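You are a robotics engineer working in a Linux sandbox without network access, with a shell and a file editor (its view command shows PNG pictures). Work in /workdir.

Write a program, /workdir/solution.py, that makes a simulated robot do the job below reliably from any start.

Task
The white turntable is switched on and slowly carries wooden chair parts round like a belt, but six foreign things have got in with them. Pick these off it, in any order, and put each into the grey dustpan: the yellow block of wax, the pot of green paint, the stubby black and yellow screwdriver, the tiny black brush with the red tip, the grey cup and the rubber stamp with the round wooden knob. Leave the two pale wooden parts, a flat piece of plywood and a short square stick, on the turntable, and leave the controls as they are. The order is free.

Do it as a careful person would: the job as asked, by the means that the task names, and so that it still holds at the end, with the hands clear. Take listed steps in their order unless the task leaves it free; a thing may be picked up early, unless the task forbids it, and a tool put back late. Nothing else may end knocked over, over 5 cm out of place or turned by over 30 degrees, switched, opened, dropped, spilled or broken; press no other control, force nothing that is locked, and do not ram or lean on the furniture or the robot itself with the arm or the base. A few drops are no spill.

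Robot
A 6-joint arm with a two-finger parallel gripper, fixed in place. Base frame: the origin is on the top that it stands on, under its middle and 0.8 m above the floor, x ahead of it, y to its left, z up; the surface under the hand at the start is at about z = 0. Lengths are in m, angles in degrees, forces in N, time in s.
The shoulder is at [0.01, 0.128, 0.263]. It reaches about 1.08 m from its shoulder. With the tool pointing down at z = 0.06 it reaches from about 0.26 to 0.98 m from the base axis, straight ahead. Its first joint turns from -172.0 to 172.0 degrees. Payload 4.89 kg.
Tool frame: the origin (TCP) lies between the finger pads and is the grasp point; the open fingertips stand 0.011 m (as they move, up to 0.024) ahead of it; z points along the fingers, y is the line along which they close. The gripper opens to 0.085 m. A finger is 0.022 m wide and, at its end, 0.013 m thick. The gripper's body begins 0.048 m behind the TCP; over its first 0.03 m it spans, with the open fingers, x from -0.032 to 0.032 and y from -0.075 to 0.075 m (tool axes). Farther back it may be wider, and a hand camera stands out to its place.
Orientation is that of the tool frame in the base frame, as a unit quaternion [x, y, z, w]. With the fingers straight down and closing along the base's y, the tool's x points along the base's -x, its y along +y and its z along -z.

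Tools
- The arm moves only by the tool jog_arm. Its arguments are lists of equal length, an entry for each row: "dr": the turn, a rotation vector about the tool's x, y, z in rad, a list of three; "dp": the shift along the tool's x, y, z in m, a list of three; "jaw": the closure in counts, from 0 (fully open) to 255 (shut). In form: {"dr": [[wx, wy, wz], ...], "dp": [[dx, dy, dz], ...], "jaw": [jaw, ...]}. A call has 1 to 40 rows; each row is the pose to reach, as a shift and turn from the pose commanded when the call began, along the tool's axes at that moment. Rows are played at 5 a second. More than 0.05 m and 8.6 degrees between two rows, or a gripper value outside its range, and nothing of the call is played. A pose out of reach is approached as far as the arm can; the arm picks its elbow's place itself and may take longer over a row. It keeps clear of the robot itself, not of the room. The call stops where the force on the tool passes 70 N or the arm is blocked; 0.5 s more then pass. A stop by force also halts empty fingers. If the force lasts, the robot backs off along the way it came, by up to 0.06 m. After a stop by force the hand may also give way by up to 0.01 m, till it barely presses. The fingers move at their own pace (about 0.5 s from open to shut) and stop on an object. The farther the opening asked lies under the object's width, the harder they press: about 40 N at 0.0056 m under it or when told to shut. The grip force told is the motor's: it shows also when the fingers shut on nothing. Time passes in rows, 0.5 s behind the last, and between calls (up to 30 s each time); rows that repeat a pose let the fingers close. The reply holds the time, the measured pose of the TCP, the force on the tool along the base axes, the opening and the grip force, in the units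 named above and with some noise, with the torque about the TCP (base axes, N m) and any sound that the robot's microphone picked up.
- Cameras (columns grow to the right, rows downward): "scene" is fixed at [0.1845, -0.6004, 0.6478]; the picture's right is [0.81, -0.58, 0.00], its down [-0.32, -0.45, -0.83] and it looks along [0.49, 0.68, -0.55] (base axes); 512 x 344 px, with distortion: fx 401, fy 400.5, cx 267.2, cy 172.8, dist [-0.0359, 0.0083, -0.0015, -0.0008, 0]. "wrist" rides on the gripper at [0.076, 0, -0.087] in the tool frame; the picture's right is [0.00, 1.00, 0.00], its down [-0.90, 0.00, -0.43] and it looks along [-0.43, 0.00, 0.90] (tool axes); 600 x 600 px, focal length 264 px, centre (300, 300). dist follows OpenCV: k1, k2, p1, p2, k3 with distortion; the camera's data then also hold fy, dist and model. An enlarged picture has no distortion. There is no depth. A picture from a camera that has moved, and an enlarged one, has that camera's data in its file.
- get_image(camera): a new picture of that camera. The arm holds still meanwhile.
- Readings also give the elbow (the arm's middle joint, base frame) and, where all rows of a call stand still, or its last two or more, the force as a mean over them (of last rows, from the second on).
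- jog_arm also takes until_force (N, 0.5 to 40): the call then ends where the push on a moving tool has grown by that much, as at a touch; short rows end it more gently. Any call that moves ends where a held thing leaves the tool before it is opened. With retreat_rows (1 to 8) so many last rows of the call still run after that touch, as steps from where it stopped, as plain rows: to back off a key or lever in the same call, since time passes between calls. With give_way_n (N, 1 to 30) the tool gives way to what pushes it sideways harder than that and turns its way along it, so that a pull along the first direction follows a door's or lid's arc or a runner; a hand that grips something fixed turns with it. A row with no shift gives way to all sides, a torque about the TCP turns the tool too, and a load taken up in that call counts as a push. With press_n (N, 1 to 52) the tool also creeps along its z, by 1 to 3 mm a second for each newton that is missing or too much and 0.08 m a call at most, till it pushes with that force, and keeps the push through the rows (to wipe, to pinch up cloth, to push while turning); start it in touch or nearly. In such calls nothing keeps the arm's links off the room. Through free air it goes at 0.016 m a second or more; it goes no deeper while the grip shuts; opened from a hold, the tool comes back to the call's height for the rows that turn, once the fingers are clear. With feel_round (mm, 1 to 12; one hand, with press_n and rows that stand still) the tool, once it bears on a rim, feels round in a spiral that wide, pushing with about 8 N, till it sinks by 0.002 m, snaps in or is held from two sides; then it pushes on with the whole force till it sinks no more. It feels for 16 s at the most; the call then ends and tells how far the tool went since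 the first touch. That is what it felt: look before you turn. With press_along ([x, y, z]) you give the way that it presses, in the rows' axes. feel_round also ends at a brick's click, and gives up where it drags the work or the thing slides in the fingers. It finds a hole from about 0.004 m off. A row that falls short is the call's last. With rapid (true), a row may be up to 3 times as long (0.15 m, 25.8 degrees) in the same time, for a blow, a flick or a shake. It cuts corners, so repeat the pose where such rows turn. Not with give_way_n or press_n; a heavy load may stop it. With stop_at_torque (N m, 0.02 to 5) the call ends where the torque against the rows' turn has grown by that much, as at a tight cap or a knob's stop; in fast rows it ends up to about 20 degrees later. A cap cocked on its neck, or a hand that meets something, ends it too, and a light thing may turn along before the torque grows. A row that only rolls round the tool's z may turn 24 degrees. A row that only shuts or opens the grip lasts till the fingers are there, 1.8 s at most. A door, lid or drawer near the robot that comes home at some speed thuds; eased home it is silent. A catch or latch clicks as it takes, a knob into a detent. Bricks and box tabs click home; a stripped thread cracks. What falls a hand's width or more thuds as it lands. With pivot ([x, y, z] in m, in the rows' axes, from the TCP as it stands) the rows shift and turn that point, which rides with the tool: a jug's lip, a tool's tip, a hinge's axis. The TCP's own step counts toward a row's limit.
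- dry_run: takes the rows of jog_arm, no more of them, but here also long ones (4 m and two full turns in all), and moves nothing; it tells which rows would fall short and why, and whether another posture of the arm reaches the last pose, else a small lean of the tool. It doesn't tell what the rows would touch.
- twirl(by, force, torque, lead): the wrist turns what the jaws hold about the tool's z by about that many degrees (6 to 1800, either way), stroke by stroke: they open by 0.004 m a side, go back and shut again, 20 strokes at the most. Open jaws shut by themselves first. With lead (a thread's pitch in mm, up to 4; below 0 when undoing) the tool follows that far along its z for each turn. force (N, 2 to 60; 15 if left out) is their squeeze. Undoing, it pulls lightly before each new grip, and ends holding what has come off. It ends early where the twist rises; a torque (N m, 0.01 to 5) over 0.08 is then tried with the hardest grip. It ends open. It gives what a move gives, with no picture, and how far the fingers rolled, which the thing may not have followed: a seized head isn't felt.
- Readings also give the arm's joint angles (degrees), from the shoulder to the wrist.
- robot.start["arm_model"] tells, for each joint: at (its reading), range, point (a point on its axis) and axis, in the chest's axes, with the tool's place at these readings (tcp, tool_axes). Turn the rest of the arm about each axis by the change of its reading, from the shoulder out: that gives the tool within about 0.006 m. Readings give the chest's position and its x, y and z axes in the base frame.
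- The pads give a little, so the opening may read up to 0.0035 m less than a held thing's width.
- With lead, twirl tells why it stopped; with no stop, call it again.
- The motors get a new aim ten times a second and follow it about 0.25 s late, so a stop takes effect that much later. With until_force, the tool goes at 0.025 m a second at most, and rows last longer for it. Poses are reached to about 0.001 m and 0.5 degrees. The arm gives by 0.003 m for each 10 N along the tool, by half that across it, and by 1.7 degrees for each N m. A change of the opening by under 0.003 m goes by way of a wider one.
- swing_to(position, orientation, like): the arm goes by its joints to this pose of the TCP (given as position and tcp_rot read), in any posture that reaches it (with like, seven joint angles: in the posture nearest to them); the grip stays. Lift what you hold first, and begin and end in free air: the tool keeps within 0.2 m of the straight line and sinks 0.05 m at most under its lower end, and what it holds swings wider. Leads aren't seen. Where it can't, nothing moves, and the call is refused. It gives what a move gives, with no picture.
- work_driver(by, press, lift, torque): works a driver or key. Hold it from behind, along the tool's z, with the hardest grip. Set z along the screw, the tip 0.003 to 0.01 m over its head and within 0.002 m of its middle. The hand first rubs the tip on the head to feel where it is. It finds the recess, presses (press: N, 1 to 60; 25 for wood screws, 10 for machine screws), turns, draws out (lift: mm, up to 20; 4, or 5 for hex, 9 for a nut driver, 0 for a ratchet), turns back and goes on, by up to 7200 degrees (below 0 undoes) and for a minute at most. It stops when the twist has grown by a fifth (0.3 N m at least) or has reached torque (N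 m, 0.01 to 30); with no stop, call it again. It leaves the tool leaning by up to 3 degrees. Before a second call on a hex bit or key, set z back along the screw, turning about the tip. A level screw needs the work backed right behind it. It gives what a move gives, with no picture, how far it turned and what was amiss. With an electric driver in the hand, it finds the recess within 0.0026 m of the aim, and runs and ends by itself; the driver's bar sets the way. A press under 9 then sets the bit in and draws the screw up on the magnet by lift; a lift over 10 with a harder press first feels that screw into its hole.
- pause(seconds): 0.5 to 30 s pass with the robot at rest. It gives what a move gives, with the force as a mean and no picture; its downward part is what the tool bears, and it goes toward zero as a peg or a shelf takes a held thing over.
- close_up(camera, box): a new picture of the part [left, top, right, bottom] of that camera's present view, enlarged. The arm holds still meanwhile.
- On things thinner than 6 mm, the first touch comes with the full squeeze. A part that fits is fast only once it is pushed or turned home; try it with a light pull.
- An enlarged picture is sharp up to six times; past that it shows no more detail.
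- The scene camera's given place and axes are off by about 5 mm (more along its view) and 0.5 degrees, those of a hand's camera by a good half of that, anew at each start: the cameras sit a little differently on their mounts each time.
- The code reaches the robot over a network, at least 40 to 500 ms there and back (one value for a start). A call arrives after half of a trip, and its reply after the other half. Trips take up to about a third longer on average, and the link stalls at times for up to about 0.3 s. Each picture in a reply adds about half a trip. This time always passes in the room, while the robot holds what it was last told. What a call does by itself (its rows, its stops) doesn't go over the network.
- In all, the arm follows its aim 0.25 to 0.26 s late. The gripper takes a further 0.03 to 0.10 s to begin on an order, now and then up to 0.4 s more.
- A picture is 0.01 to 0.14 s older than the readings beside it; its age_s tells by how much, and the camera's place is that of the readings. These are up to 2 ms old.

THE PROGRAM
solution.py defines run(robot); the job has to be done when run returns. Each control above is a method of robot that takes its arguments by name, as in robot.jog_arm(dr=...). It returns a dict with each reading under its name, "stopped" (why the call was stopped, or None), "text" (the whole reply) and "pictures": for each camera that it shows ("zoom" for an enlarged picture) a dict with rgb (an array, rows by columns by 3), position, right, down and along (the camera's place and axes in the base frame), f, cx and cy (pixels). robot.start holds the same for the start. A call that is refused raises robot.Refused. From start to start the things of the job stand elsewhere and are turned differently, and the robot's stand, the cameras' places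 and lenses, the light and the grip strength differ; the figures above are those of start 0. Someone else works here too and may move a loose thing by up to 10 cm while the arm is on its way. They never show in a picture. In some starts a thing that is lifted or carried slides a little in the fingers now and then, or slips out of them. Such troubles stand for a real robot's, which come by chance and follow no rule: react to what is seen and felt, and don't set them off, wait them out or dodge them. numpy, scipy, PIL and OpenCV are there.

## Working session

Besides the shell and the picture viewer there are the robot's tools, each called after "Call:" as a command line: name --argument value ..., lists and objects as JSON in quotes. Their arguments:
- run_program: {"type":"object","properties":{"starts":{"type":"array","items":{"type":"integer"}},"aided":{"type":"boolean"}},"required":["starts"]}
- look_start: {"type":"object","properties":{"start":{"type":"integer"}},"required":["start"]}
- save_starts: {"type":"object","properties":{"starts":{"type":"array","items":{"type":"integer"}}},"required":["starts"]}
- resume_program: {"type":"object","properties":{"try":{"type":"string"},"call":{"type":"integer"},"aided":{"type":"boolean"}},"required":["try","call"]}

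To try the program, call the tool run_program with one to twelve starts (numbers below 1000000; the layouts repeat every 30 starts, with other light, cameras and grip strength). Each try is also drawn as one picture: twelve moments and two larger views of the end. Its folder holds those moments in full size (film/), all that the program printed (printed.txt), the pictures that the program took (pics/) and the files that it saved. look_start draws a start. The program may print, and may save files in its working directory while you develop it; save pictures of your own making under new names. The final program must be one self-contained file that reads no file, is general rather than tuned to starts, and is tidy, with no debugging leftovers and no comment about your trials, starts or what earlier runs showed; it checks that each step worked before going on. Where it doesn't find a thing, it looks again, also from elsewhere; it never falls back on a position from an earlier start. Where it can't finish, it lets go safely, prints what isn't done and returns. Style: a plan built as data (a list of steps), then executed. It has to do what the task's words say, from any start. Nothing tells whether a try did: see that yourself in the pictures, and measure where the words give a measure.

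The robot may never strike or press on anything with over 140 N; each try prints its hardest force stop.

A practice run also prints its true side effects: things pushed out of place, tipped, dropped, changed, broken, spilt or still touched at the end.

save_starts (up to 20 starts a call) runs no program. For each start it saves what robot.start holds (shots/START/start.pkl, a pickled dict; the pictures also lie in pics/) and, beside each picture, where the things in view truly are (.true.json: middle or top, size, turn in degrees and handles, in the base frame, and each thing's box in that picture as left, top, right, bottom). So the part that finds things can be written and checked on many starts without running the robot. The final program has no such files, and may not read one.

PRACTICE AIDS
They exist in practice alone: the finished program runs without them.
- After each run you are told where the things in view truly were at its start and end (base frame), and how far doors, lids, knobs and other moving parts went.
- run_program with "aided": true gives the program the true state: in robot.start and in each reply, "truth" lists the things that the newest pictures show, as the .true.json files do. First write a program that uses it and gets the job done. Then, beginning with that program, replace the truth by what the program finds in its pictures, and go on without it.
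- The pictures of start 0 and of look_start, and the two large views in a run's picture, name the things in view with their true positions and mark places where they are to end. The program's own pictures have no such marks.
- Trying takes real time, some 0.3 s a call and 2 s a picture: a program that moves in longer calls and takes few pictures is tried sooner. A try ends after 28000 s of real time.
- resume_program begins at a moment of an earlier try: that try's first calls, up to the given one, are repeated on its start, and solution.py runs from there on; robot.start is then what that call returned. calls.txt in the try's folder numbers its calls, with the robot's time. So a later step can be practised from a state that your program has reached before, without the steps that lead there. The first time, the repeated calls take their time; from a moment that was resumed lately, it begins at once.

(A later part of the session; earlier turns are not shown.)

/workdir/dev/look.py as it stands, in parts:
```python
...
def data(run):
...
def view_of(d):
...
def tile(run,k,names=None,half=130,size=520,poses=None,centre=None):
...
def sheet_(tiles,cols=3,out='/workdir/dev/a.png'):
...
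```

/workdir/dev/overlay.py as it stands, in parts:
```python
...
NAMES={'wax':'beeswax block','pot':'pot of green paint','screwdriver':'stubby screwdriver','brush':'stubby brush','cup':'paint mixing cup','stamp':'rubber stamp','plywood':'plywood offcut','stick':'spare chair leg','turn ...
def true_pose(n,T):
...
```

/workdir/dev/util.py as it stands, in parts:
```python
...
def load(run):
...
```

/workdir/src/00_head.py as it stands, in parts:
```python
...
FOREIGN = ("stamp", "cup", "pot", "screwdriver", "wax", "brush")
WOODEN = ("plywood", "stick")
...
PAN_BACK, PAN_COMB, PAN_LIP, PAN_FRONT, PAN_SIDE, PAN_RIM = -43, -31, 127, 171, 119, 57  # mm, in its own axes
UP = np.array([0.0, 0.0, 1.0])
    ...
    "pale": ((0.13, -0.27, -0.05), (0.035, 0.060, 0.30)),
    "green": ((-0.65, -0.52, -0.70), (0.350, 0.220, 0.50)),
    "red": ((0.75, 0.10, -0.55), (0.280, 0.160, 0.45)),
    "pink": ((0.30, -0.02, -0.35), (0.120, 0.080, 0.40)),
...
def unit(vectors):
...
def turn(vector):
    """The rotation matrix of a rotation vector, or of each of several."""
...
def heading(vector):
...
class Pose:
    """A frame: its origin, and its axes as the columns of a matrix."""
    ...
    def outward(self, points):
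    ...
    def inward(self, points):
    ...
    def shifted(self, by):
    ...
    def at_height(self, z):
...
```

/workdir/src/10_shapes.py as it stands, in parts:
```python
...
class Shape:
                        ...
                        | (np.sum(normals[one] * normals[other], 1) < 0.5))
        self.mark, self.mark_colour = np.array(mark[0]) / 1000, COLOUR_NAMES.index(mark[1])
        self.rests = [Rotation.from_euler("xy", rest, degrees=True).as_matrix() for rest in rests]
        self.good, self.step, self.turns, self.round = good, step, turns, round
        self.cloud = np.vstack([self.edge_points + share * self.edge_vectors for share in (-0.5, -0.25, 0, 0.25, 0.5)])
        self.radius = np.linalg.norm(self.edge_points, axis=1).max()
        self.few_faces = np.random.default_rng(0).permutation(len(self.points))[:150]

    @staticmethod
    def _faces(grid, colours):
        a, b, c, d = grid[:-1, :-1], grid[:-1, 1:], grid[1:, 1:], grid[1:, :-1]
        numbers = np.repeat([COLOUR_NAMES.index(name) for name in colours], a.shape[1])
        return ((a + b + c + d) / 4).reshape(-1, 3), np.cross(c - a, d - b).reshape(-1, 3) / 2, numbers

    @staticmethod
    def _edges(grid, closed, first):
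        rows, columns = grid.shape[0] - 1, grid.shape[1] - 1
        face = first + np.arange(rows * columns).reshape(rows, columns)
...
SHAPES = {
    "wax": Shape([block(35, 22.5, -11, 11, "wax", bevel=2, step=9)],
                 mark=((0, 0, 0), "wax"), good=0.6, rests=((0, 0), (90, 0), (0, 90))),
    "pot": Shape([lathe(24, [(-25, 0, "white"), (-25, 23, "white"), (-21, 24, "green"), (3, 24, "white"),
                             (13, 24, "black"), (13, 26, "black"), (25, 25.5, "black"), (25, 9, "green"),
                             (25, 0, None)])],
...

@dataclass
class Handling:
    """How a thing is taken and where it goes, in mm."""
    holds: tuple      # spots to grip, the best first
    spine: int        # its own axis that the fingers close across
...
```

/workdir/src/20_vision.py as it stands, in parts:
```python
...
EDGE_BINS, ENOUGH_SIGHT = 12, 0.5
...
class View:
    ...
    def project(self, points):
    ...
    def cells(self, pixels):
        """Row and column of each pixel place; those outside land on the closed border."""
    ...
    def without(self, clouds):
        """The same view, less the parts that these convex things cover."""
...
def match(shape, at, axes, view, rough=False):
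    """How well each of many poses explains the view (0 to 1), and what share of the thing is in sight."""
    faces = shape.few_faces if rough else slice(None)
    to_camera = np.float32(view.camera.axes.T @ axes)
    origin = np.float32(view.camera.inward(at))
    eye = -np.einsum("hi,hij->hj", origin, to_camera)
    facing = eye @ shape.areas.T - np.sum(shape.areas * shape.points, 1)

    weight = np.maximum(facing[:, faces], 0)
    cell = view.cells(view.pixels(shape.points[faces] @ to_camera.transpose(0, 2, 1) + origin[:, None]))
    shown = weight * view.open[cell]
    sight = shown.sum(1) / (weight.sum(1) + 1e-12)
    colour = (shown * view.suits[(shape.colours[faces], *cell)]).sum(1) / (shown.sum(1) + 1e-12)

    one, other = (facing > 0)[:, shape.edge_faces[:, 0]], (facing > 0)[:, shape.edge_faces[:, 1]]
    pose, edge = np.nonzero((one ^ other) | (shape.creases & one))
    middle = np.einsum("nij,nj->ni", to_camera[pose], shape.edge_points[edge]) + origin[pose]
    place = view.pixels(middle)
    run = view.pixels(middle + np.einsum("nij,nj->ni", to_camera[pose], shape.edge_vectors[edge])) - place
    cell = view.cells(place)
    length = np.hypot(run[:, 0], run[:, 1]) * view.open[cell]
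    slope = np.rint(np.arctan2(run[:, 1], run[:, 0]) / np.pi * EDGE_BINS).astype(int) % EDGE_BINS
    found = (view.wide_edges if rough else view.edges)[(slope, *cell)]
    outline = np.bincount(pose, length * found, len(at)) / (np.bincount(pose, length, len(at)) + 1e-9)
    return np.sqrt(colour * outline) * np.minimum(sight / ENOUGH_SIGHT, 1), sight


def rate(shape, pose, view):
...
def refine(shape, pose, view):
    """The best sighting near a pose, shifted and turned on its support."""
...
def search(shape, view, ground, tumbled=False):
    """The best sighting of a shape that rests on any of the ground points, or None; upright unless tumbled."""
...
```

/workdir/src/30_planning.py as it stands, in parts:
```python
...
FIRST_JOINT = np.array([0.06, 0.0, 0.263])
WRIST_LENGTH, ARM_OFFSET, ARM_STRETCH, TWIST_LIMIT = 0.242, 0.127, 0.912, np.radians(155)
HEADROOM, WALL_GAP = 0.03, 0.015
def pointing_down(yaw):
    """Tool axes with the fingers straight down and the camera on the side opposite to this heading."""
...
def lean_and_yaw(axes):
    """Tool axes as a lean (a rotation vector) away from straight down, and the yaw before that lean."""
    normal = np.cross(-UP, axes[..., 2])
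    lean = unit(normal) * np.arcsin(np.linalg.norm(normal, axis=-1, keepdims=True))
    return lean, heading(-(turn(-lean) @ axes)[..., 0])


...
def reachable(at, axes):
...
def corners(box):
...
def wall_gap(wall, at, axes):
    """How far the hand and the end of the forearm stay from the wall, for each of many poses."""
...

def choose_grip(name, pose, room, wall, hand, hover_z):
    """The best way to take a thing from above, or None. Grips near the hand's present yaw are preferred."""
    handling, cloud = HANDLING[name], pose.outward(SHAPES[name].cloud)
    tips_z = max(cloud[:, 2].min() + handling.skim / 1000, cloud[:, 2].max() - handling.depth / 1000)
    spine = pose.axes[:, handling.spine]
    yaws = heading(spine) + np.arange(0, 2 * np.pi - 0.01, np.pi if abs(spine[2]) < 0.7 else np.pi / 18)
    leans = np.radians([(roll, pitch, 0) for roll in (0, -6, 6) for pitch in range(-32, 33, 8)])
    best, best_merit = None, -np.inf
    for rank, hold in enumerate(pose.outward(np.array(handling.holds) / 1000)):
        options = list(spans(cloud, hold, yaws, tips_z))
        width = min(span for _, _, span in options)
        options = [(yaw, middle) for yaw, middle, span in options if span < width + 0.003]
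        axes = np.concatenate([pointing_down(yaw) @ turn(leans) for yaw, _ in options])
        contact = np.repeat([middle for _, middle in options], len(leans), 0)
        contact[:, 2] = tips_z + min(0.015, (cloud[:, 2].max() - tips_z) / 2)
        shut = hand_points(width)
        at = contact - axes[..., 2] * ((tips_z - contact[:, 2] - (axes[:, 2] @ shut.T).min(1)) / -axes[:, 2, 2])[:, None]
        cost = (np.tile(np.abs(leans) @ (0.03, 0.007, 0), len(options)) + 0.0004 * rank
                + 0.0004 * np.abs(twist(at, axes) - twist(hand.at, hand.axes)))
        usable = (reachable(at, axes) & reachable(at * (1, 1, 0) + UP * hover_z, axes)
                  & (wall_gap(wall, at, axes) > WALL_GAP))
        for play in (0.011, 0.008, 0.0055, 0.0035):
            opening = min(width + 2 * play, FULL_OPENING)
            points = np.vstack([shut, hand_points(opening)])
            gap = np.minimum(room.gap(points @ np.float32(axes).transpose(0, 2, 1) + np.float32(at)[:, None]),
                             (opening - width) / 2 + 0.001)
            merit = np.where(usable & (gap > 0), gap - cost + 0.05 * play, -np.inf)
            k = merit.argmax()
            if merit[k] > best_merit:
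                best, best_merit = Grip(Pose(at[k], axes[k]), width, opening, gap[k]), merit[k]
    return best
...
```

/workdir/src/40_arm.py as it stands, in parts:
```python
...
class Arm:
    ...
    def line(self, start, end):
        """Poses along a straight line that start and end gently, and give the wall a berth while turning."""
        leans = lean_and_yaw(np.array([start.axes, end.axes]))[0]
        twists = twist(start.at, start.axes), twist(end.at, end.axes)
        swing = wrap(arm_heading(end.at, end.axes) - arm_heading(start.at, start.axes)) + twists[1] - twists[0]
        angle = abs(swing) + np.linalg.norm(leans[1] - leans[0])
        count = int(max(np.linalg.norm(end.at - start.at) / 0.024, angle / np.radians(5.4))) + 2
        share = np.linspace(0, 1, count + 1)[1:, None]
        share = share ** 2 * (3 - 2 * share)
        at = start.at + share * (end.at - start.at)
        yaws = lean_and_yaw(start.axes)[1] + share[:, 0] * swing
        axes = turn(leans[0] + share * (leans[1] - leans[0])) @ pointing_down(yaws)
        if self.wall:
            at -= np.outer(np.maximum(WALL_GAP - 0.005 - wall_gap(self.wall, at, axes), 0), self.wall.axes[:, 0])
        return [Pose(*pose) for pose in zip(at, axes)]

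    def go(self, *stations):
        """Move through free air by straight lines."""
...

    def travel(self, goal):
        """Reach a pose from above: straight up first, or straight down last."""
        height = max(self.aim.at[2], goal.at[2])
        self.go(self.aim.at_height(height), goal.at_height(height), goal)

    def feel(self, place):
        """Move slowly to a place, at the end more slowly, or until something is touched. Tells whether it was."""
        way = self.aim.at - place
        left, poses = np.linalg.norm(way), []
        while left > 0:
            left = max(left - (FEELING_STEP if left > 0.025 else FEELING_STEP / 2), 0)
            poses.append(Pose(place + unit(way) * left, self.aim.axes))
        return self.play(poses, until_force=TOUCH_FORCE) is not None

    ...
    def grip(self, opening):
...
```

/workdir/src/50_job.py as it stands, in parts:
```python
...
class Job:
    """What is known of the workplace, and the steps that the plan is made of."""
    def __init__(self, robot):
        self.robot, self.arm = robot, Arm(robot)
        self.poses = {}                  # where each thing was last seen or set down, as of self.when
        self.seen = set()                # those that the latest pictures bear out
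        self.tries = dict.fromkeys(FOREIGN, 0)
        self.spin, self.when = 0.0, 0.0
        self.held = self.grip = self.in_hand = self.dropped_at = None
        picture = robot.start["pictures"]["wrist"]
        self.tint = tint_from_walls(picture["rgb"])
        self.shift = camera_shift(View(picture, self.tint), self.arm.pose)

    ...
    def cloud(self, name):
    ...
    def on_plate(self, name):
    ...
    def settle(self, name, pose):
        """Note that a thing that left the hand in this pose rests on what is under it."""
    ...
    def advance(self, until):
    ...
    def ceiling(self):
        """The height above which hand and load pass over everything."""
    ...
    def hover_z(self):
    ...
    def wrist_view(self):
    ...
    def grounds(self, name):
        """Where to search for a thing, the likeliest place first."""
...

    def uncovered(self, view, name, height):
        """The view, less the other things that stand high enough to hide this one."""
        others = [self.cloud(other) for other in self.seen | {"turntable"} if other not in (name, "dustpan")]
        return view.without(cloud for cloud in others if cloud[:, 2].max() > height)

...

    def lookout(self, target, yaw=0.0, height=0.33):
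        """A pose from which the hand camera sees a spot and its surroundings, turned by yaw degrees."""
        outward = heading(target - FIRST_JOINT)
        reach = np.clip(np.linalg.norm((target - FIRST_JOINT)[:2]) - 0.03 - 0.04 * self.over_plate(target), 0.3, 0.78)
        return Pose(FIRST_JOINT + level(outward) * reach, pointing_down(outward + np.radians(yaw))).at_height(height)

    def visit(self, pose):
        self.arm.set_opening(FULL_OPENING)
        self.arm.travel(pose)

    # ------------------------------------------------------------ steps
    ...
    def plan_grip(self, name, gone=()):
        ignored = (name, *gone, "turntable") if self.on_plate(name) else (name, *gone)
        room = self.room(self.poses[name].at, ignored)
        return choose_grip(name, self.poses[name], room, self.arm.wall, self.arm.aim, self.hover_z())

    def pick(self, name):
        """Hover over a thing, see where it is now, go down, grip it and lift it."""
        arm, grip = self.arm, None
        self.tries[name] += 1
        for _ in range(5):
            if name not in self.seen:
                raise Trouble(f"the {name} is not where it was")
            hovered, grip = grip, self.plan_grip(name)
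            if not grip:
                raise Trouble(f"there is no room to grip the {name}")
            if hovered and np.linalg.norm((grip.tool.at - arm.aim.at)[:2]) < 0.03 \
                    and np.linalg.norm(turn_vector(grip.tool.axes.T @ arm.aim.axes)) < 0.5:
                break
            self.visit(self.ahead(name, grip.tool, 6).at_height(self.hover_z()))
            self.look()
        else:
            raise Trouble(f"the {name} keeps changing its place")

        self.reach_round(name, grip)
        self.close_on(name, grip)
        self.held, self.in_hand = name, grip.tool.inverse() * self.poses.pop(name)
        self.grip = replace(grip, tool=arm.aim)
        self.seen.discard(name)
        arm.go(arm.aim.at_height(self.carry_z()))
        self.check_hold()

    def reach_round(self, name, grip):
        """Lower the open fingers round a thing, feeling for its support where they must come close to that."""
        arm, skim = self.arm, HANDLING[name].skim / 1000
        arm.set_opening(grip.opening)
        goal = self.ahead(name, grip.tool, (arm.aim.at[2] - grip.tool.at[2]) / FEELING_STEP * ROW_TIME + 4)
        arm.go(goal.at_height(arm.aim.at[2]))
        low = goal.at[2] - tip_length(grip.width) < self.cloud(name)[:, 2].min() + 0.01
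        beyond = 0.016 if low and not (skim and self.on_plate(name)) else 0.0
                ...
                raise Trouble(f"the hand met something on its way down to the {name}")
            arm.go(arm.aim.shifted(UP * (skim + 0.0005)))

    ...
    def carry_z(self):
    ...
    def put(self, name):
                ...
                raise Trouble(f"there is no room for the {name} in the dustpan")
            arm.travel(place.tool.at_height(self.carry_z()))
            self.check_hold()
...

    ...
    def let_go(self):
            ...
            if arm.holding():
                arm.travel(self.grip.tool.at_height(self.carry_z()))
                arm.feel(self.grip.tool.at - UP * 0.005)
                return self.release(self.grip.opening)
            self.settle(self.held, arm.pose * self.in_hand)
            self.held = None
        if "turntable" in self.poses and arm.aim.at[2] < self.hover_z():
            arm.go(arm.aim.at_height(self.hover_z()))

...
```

View /workdir/dev/a.png

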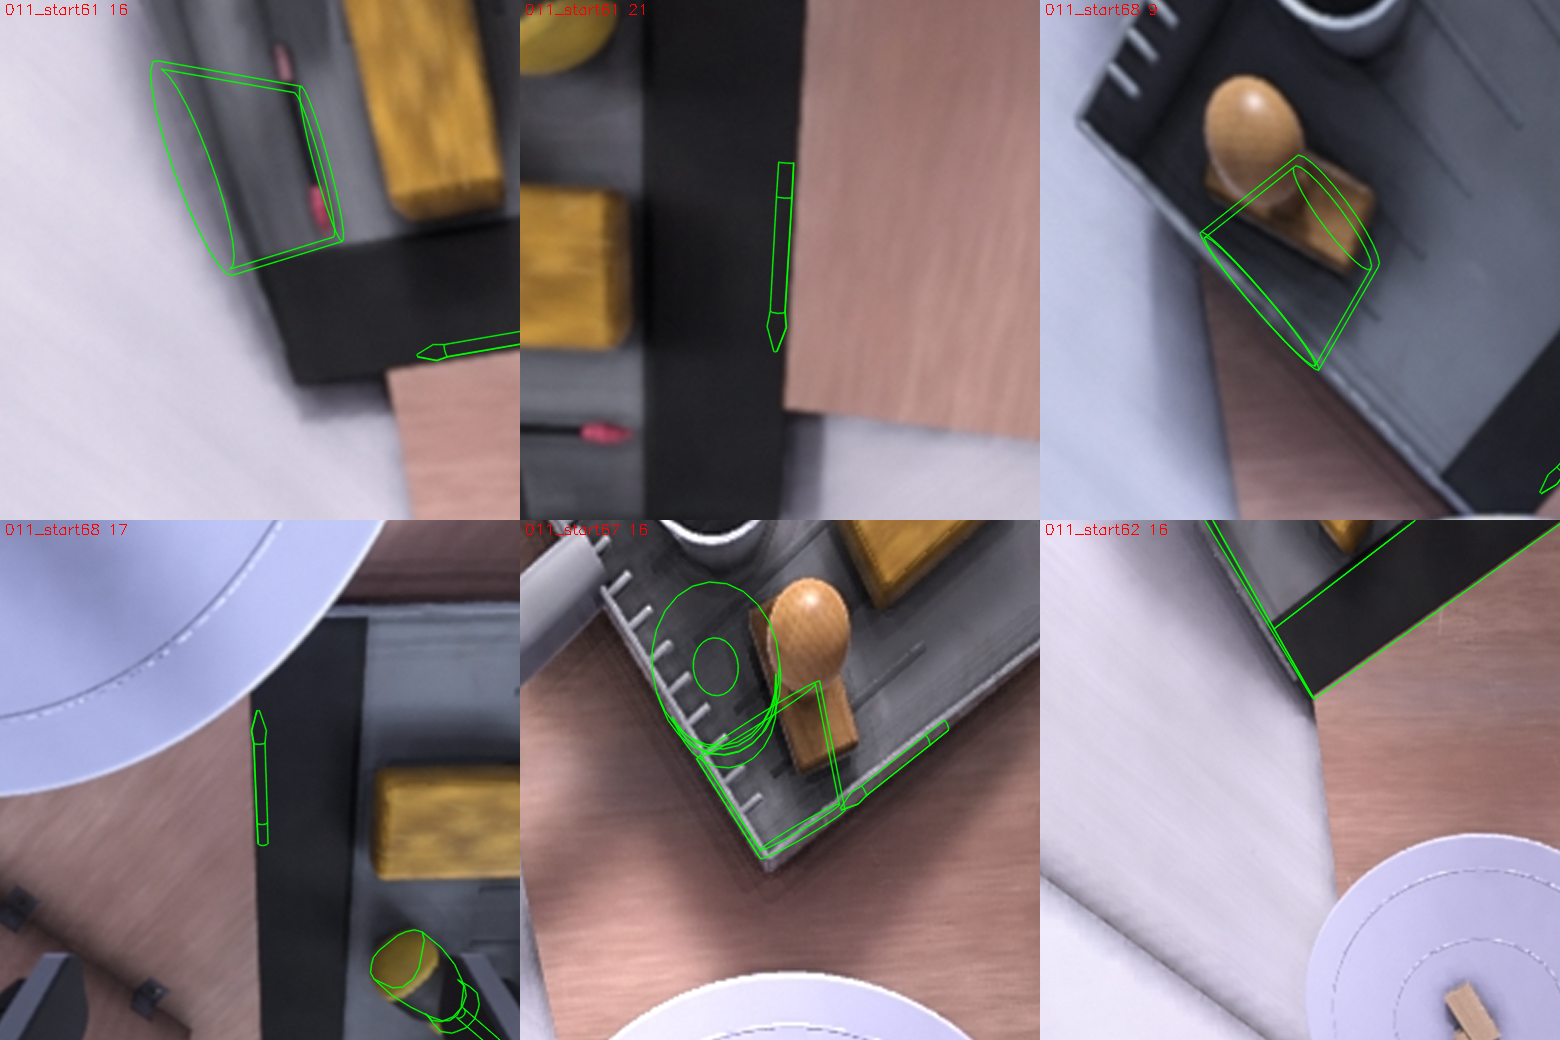

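```bash
cd /workdir && cat > dev/ed.py <<'EOF'
def sub(f,a,b):
    f='/workdir/'+f; s=open(f).read(); assert s.count(a)==1,(f,a,s.count(a)); open(f,'w').write(s.replace(a,b))
def between(f,a,b,new):
    f='/workdir/'+f; s=open(f).read(); i=s.index(a); j=s.index(b,i) if b else len(s); open(f,'w').write(s[:i]+new+s[j:])
EOF
python3 - <<'EOF'
import sys; sys.path.insert(0,'/workdir/dev')
from ed import *
f='src/20_vision.py'
sub(f,'''    colour = (shown * view.suits[(shape.colours[faces], *cell)]).sum(1) / (shown.sum(1) + 1e-12)
''','''    suited = shown * view.suits[(shape.colours[faces], *cell)]
    colour = suited.sum(1) / (shown.sum(1) + 1e-12)
    marked = shape.colours[faces] == shape.mark_colour
    colour = np.sqrt(colour * suited[:, marked].sum(1) / (shown[:, marked].sum(1) + 1e-12))
''')
f='src/30_planning.py'
sub(f,'''    """Tool axes as a lean (a rotation vector) away from straight down, and the yaw before that lean."""
    normal = np.cross(-UP, axes[..., 2])
    lean = unit(normal) * np.arcsin(np.linalg.norm(normal, axis=-1, keepdims=True))
    return lean, heading(-(turn(-lean) @ axes)[..., 0])
''','''    """Tool axes as a lean away from straight down (a rotation vector in the tool's axes) and a yaw."""
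    normal = np.cross(UP, axes[..., 2, :])
    lean = unit(normal) * np.arcsin(np.minimum(np.linalg.norm(normal, axis=-1, keepdims=True), 1))
    return lean, heading(-(axes @ turn(-lean))[..., 0])
''')
sub(f,'0.242, 0.127, 0.912,','0.242, 0.127, 0.917,')
sub(f,'def choose_grip(name, pose, room, wall, hand, hover_z):','def choose_grip(name, pose, room, wall, hand, ceiling):')
sub(f,'for roll in (0, -6, 6) for','for roll in (0, -3, 3, -6, 6) for')
sub(f,'''        usable = (reachable(at, axes) & reachable(at * (1, 1, 0) + UP * hover_z, axes)
                  & (wall_gap(wall, at, axes) > WALL_GAP))
        for play in (0.011, 0.008, 0.0055, 0.0035):
''','''        usable = (reachable(at, axes) & reachable(at + UP * (ceiling - cloud[:, 2].min()), axes)
                  & (wall_gap(wall, at, axes) > WALL_GAP))
        for play in np.unique(np.minimum((0.011, 0.008, 0.0055, 0.0035), width + 0.001)):
''')
f='src/40_arm.py'
sub(f,'axes = turn(leans[0] + share * (leans[1] - leans[0])) @ pointing_down(yaws)','axes = pointing_down(yaws) @ turn(leans[0] + share * (leans[1] - leans[0]))')
between(f,'    def travel(','    def feel(','''    def travel(self, goal, safe_z):
        """Rise straight to a safe height if under it, then go to a pose that is at least as high."""
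        self.go(self.aim.at_height(max(self.aim.at[2], safe_z)), goal)

''')
f='src/10_shapes.py'
sub(f,'''

@dataclass
class Handling:''','''
PAN_WALLS = [np.array(wall) / 1000 for wall in (
    [(x, y, z) for x, z in ((PAN_BACK, 0), (PAN_BACK, PAN_RIM), (PAN_COMB, PAN_RIM)) for y in (-PAN_SIDE, PAN_SIDE)],
    *([(PAN_BACK, y, 0), (PAN_BACK, y, PAN_RIM), (PAN_FRONT, y, 5), (PAN_FRONT, y, 0)] for y in (-PAN_SIDE, PAN_SIDE)))]


@dataclass
class Handling:''')
f='src/50_job.py'
sub(f,'''        self.seen = set()                # those that the latest pictures bear out
''','''        self.seen = set()                # those that a picture has borne out since the last survey began
        self.lost = set()                # those that a picture has shown not to be there
''')
between(f,'    def uncovered(','    def lookout(','''    def uncovered(self, view, name, spot):
        """The view, less the other things and the dustpan's walls that can hide something at this spot."""
        clouds = [self.cloud(other) for other in self.poses.keys() - self.lost - {name, "dustpan"}]
        if name != "dustpan":
            pan = self.poses["dustpan"]
            eye, thing = pan.inward(np.array([view.camera.at, spot]))
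            for wall, axis in zip(PAN_WALLS, (0, 1, 1)):
                if (eye[axis] - wall[0, axis]) * (thing[axis] - wall[0, axis]) < 0:
                    clouds.append(pan.outward(wall))
        return view.without(cloud for cloud in clouds if cloud[:, 2].max() > spot[2])

    def update(self, name, view, thorough=False):
        """Bear out where a thing is, or find where it has gone."""
        shape, last, best = SHAPES[name], self.poses.get(name), None
        if last:
            clear = self.uncovered(view, name, last.at)
            if rate(shape, last, clear).sight >= ENOUGH_SIGHT:
                best = refine(shape, last, clear)
            elif name not in self.lost:
                return
        if thorough or not best or best.score < shape.good:
            for ground in self.grounds(name):
                clear = self.uncovered(view, name, ground.mean(0) + UP * 0.01)
                found = search(shape, clear, ground, tumbled=bool(last))
                if found and shape.sure(found) and (not best or found.score > best.score + 0.02):
                    best = found
                if best and best.score >= shape.good:
                    break
        if best and best.score >= 0.75 * shape.good:
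            if best.sight > 0.7 or name in self.lost or not last or np.linalg.norm(best.pose.at - last.at) > 0.012:
                self.poses[name] = best.pose
            self.seen.add(name)
            self.lost.discard(name)
        else:
            self.seen.discard(name)
            self.lost.add(name)

    def look(self, target=None):
        """Take a picture with the hand camera and bring what is known up to date, most carefully for the target."""
        now = self.arm.now()
        view = self.wrist_view()
        self.advance(now)
        for name in ("dustpan", *FOREIGN, *WOODEN):
            if name != self.held:
                self.update(name, view, thorough=name == target)

''')
sub(f,'''        self.arm.travel(pose)
''','''        self.arm.travel(pose, self.hover_z() if self.arm.wall else 0.0)
''')
sub(f,'self.arm.aim, self.hover_z())','self.arm.aim, self.ceiling())')
sub(f,'''.at_height(self.hover_z()))
            self.look()''','''.at_height(self.hover_z()))
            self.look(name)''')
sub(f,'arm.go(arm.aim.shifted(UP * (skim + 0.0005)))','arm.go(arm.aim.shifted(UP * (skim + 0.0004)))')
sub(f,'arm.travel(place.tool.at_height(self.carry_z()))','arm.go(place.tool.at_height(self.carry_z()))')
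sub(f,'arm.travel(self.grip.tool.at_height(self.carry_z()))','arm.travel(self.grip.tool.at_height(self.carry_z()), self.carry_z())')
sub(f,'''            self.settle(self.held, arm.pose * self.in_hand)
''','''            self.settle(self.held, arm.pose * self.in_hand)
            self.lost.add(self.held)
''')
sub('src/10_shapes.py','''    @staticmethod
    def _faces(''','''    def sure(self, sighting):
        """Whether a sighting in a new place can be trusted; one of a thing on its side has to be better."""
        return sighting.score >= self.good + (0.1 if abs(sighting.pose.axes[2, 2]) < 0.9 else 0)

    @staticmethod
    def _faces(''')
EOF
cat > dev/t_scores.py <<'EOF'
from look import *
from multiprocessing import Pool
def job_for(d):
    j=Job.__new__(Job); j.lost=set(); j.seen=set()
    j.poses={n:Pose(*p) for n,p in d['after'].items()}
    for n in list(j.poses):
        t=d['truth'].get(NAMES[n])
        if n in FOREIGN and t and t['tilt']<10:
            p,M=true_pose(n,d['truth'])
            if np.linalg.norm(p-j.poses[n].at)>0.006: j.poses[n]=Pose(p,M)
    return j
def one(a):
    run,k=a; d=data(run)[k]; v=view_of(d); j=job_for(d); out=[]
    for n in FOREIGN+('dustpan',):
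        if n not in j.poses: continue
        sh=SHAPES[n]; c=j.uncovered(v,n,j.poses[n].at); t=d['truth'].get(NAMES[n])
        if t and t['tilt']<10 and rate(sh,j.poses[n],c).sight>=0.5:
            r=refine(sh,j.poses[n],c); out.append((n,'pos',r.score,r.sight,run,k,j.on_plate(n),None))
        if NEG(k) and n!='dustpan':
            for g in j.grounds(n):
                c=j.uncovered(v,n,g.mean(0)+UP*0.01).without([j.cloud(n)]+([np.array(t['centre'])+corners([(-.04,.04)]*3)] if t else []))
                r=search(sh,c,g,True)
                if r: out.append((n,'neg' if abs(r.pose.axes[2,2])>0.9 else 'negT',r.score,r.sight,run,k,g[0,2],(r.pose.at,r.pose.axes)))
    return out
def NEG(k): return k in (2,6,9,13,16,17)
if __name__=='__main__':
    runs=[r.split('/')[-1] for p in sys.argv[1:] for r in sorted(glob.glob(f'/workdir/runs/{p}_*'))]
    jobs=[(r,k) for r in runs for k in range(2,min(19,len(data(r))))]
    with Pool(2) as p: R_=sum(p.map(one,jobs,chunksize=8),[])
    pickle.dump(R_,open('/workdir/dev/scores.pkl','wb'))
    for n in FOREIGN+('dustpan',):
        for kind in ('pos','neg','negT'):
            x=sorted([r for r in R_ if r[0]==n and r[1]==kind],key=lambda r:r[2],reverse=kind!='pos')
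            if x: print(n,kind,len(x),'median %.2f'%np.median([r[2] for r in x]),*[f'{r[2]:.2f}/{r[3]:.1f}@{r[4][9:]}:{r[5]}' for r in x[:7]])
EOF
export OMP_NUM_THREADS=1 OPENBLAS_NUM_THREADS=1; python3 - <<'EOF'
import sys; sys.path.insert(0,'/workdir/dev')
from look import *
A=pointing_down(0.7)@turn([0.1,0.3,0]); print(lean_and_yaw(A))
EOF
time python3 dev/t_scores.py 011; grep -A3 "^pick brush" runs/011_start66/log.txt | head -3| cut -c1-150
```

```text
(array([ 0.1,  0.3, -0. ]), np.float64(0.7000000000000001))
stamp pos 55 median 0.68 0.51/0.8@67:12 0.54/0.7@63:11 0.57/0.9@63:12 0.59/0.9@64:12 0.59/1.0@63:15 0.61/0.9@64:15 0.62/0.9@61:11
stamp neg 1 median 0.21 0.21/1.0@65:9
stamp negT 3 median 0.13 0.15/0.5@67:13 0.13/0.9@64:13 0.04/0.4@68:16
cup pos 52 median 0.76 0.63/0.6@66:4 0.67/0.6@65:4 0.68/0.9@64:4 0.69/0.8@62:18 0.69/0.9@68:14 0.70/1.0@68:17 0.70/0.7@62:4
cup neg 5 median 0.39 0.52/0.6@66:9 0.52/0.5@61:9 0.39/0.7@68:13 0.37/0.6@65:6 0.23/0.4@63:6
cup negT 116 median 0.50 0.73/0.7@64:17 0.72/0.7@64:16 0.70/0.6@63:16 0.69/0.6@66:17 0.69/0.7@61:16 0.69/0.7@62:16 0.68/0.7@62:17
pot pos 59 median 0.73 0.46/1.0@62:17 0.48/1.0@61:17 0.54/1.0@68:14 0.54/1.0@61:13 0.55/1.0@62:11 0.56/1.0@61:11 0.57/1.0@68:16
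pot neg 15 median 0.32 0.41/0.6@63:16 0.41/0.5@67:17 0.40/0.5@63:17 0.38/0.5@68:9 0.35/1.0@63:2 0.35/0.8@64:17 0.32/0.5@68:17
pot negT 33 median 0.35 0.46/0.6@63:17 0.45/0.7@66:17 0.44/0.8@62:16 0.41/0.5@62:2 0.40/0.5@64:16 0.38/1.0@61:16 0.38/0.8@68:6
screwdriver pos 54 median 0.73 0.51/0.6@68:17 0.55/1.0@61:18 0.57/1.0@67:13 0.59/0.9@61:16 0.60/0.7@62:12 0.62/1.0@62:18 0.62/1.0@62:13
screwdriver neg 24 median 0.29 0.34/0.7@65:13 0.33/0.5@66:6 0.32/0.7@62:2 0.32/0.5@67:6 0.32/0.7@63:2 0.31/0.7@63:6 0.31/0.6@61:2
wax pos 64 median 0.88 0.66/1.0@62:15 0.78/0.5@68:10 0.80/1.0@62:18 0.80/1.0@68:17 0.80/0.5@68:7 0.81/1.0@61:6 0.81/1.0@66:6
brush pos 53 median 0.78 0.00/0.5@66:8 0.00/0.5@68:14 0.57/1.0@68:18 0.62/1.0@68:9 0.63/0.9@64:3 0.66/1.0@68:4 0.70/1.0@61:17
brush neg 71 median 0.44 0.63/1.0@64:17 0.55/0.5@63:2 0.51/1.0@61:17 0.51/0.5@63:6 0.50/0.5@67:6 0.50/0.6@66:2 0.50/0.8@62:6
dustpan pos 51 median 0.82 0.61/0.6@64:11 0.64/0.5@68:16 0.66/0.5@61:13 0.66/0.5@61:15 0.68/1.0@68:4 0.68/0.5@64:15 0.70/0.6@68:14
pick brush
   choose_grip brush at [ 0.973 -0.023  0.106] lean [-16.  -2.   0.] twist -76 w 5 open 27 gap 12.0 cpu 0.6
   call 70 t 256.5 rows 20 jaw 0 [0.9724, -0.0237, 0.1441] 0.0851 0.1 
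real	3m11.308s
user	5m51.376s
sys	0m11.421s
```

```bash
cd /workdir && python3 - <<'EOF'
import sys; sys.path.insert(0,'/workdir/dev')
from look import *
R_=pickle.load(open('dev/scores.pkl','rb'))
def top(n,kind,m): return sorted([r for r in R_ if r[0]==n and r[1]==kind],key=lambda r:-r[2])[:m]
T=[tile(r[4],r[5],[r[0]],60,330,{r[0]:r[7]}) for r in top('cup','negT',3)+top('brush','neg',2)+top('pot','negT',1)]
T+=[tile('011_start62',17,[],60,330,centre='pot'),tile('011_start61',17,[],60,330,centre='pot'),tile('011_start68',14,[],60,330,centre='pot'),tile('011_start64',17,[],60,330,centre='cup'),tile('011_start68',17,[],60,330,centre='cup'),tile('011_start68',18,[],60,330,centre='brush')]
sheet_(T,4)
# colour statistics of the marks
import collections
S=collections.defaultdict(list)
for run in sorted({r[4] for r in R_}):
  for k in (2,6,14,17):
    if k>=len(data(run)): continue
    d=data(run)[k]; v=view_of(d)
    for n,pt,lab in (('brush',(22,0,2),'red'),('pot',(0,0,25),'dot'),('pot',(0,17,25),'lid'),('cup',(0,0,-20),'bottom')):
        t=d['truth'].get(NAMES[n])
        if t and n in d['seen'] and np.linalg.norm(d['after'][n][0]-t['centre'])<0.006:
            P=Pose(*d['after'][n]).outward(np.array(pt)/1000); c=v.cells(v.project(P))
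            if v.open[c]: S[lab,P[2]>0.08].append(v.tinted[c])
for k,x in sorted(S.items()): print(k,len(x),np.percentile(x,[5,50,95],axis=0).T.round(2).tolist())
EOF
```

```text
('bottom', np.False_) 3 [[-0.03, -0.03, -0.0], [-0.08, -0.06, -0.06], [-1.59, -1.29, -0.98]]
('bottom', np.True_) 15 [[-0.05, -0.03, -0.02], [-0.09, -0.05, -0.02], [-1.43, -1.29, -1.16]]
('dot', np.False_) 4 [[-0.93, -0.91, -0.87], [-0.72, -0.71, -0.7], [-0.82, -0.75, -0.68]]
('dot', np.True_) 8 [[-0.81, -0.8, -0.77], [-0.65, -0.63, -0.62], [-0.72, -0.62, -0.54]]
('lid', np.False_) 4 [[0.01, 0.02, 0.02], [-0.1, -0.08, -0.06], [-1.04, -1.02, -0.97]]
('lid', np.True_) 13 [[-0.01, 0.01, 0.02], [-0.09, -0.07, -0.05], [-1.0, -0.91, -0.85]]
('red', np.False_) 5 [[0.64, 0.75, 0.76], [0.02, 0.05, 0.07], [-0.81, -0.54, -0.4]]
('red', np.True_) 20 [[0.52, 0.76, 0.87], [0.09, 0.13, 0.16], [-0.65, -0.32, -0.16]]
```

View /workdir/dev/a.png

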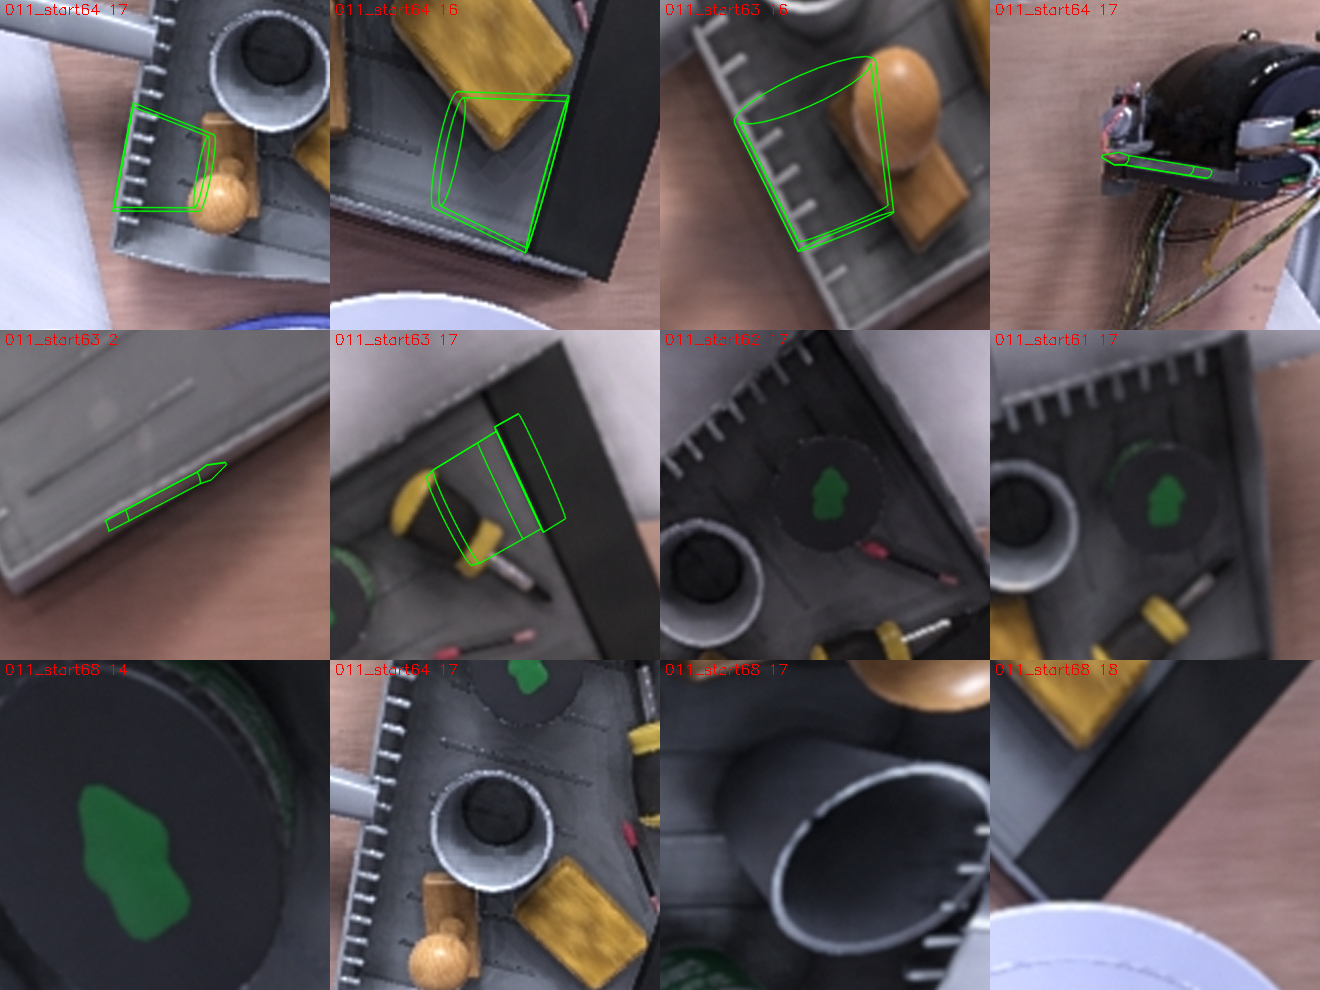

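```bash
cd /workdir && python3 - <<'EOF'
import sys; sys.path.insert(0,'/workdir/dev')
from ed import *
sub('src/00_head.py','"green": ((-0.65, -0.52, -0.70), (0.350, 0.220, 0.50))','"green": ((-0.72, -0.58, -0.75), (0.250, 0.170, 0.50))')
sub('src/00_head.py','"red": ((0.75, 0.10, -0.55), (0.280, 0.160, 0.45))','"red": ((0.68, 0.08, -0.50), (0.180, 0.080, 0.45))')
f='src/20_vision.py'
between(f,'    sight = shown.sum(1)','    one, other = (facing','''    suited = shown * view.suits[(shape.colours[faces], *cell)]
    parts = np.float32([np.ones(shown.shape[1]), shape.colours[faces] == shape.mark_colour]).T
    colour = np.sqrt(np.prod(suited @ parts / (shown @ parts + 1e-12), 1))
    sight = np.min(shown @ parts / (weight @ parts + 1e-12), 1)

''')
sub(f,'''    """How well each of many poses explains the view (0 to 1), and what share of the thing is in sight."""''','''    """How well each of many poses explains the view (0 to 1), and what share of the thing is in sight.

    The faces with the colour of the thing's mark count as much as all its faces together.
    """''')
sub('dev/t_scores.py',"if r: out.append","if r and r.sight>0.75: out.append")
sub('dev/t_scores.py',"if t and t['tilt']<10 and rate","if t and t['tilt']<10 and np.linalg.norm(j.poses[n].at-t['centre'])<0.04 and rate")
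EOF
export OMP_NUM_THREADS=1 OPENBLAS_NUM_THREADS=1; time python3 dev/t_scores.py 011
```

```text
stamp pos 55 median 0.68 0.51/0.8@67:12 0.54/0.7@63:11 0.57/0.9@63:12 0.59/0.9@64:12 0.59/1.0@63:15 0.61/0.9@64:15 0.62/0.9@61:11
stamp neg 1 median 0.21 0.21/1.0@65:9
stamp negT 1 median 0.13 0.13/0.9@64:13
cup pos 49 median 0.76 0.68/0.8@64:4 0.69/0.6@62:18 0.69/0.8@68:14 0.70/1.0@68:17 0.70/0.5@62:4 0.71/0.8@63:4 0.71/1.0@62:11
cup negT 43 median 0.48 0.67/0.9@66:13 0.66/1.0@64:2 0.65/0.9@68:17 0.64/0.8@67:16 0.63/1.0@65:2 0.62/0.9@61:2 0.62/1.0@68:2
pot pos 59 median 0.66 0.45/1.0@61:17 0.46/1.0@62:17 0.48/1.0@61:13 0.49/1.0@61:18 0.50/1.0@68:14 0.51/1.0@68:16 0.52/1.0@62:13
screwdriver pos 54 median 0.73 0.51/0.6@68:17 0.55/1.0@61:18 0.57/1.0@67:13 0.59/0.9@61:16 0.60/0.7@62:12 0.62/1.0@62:18 0.62/1.0@62:13
screwdriver neg 11 median 0.27 0.31/1.0@62:16 0.30/1.0@66:16 0.29/1.0@63:16 0.29/1.0@61:16 0.29/1.0@67:16 0.27/1.0@67:17 0.27/0.8@66:2
wax pos 64 median 0.88 0.66/1.0@62:15 0.78/0.5@68:10 0.80/1.0@62:18 0.80/1.0@68:17 0.80/0.5@68:7 0.81/1.0@61:6 0.81/1.0@66:6
brush pos 49 median 0.76 0.56/1.0@68:18 0.59/0.9@64:3 0.61/1.0@68:9 0.64/1.0@68:4 0.67/1.0@62:18 0.68/1.0@61:17 0.68/1.0@63:2
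brush neg 1 median 0.48 0.48/1.0@64:17
dustpan pos 43 median 0.82 0.61/0.6@64:11 0.66/0.5@61:15 0.68/0.9@68:4 0.68/0.5@64:15 0.70/0.6@68:14 0.75/0.5@67:11 0.75/0.5@61:18
real	2m25.417s
user	4m27.807s
sys	0m9.764s
```

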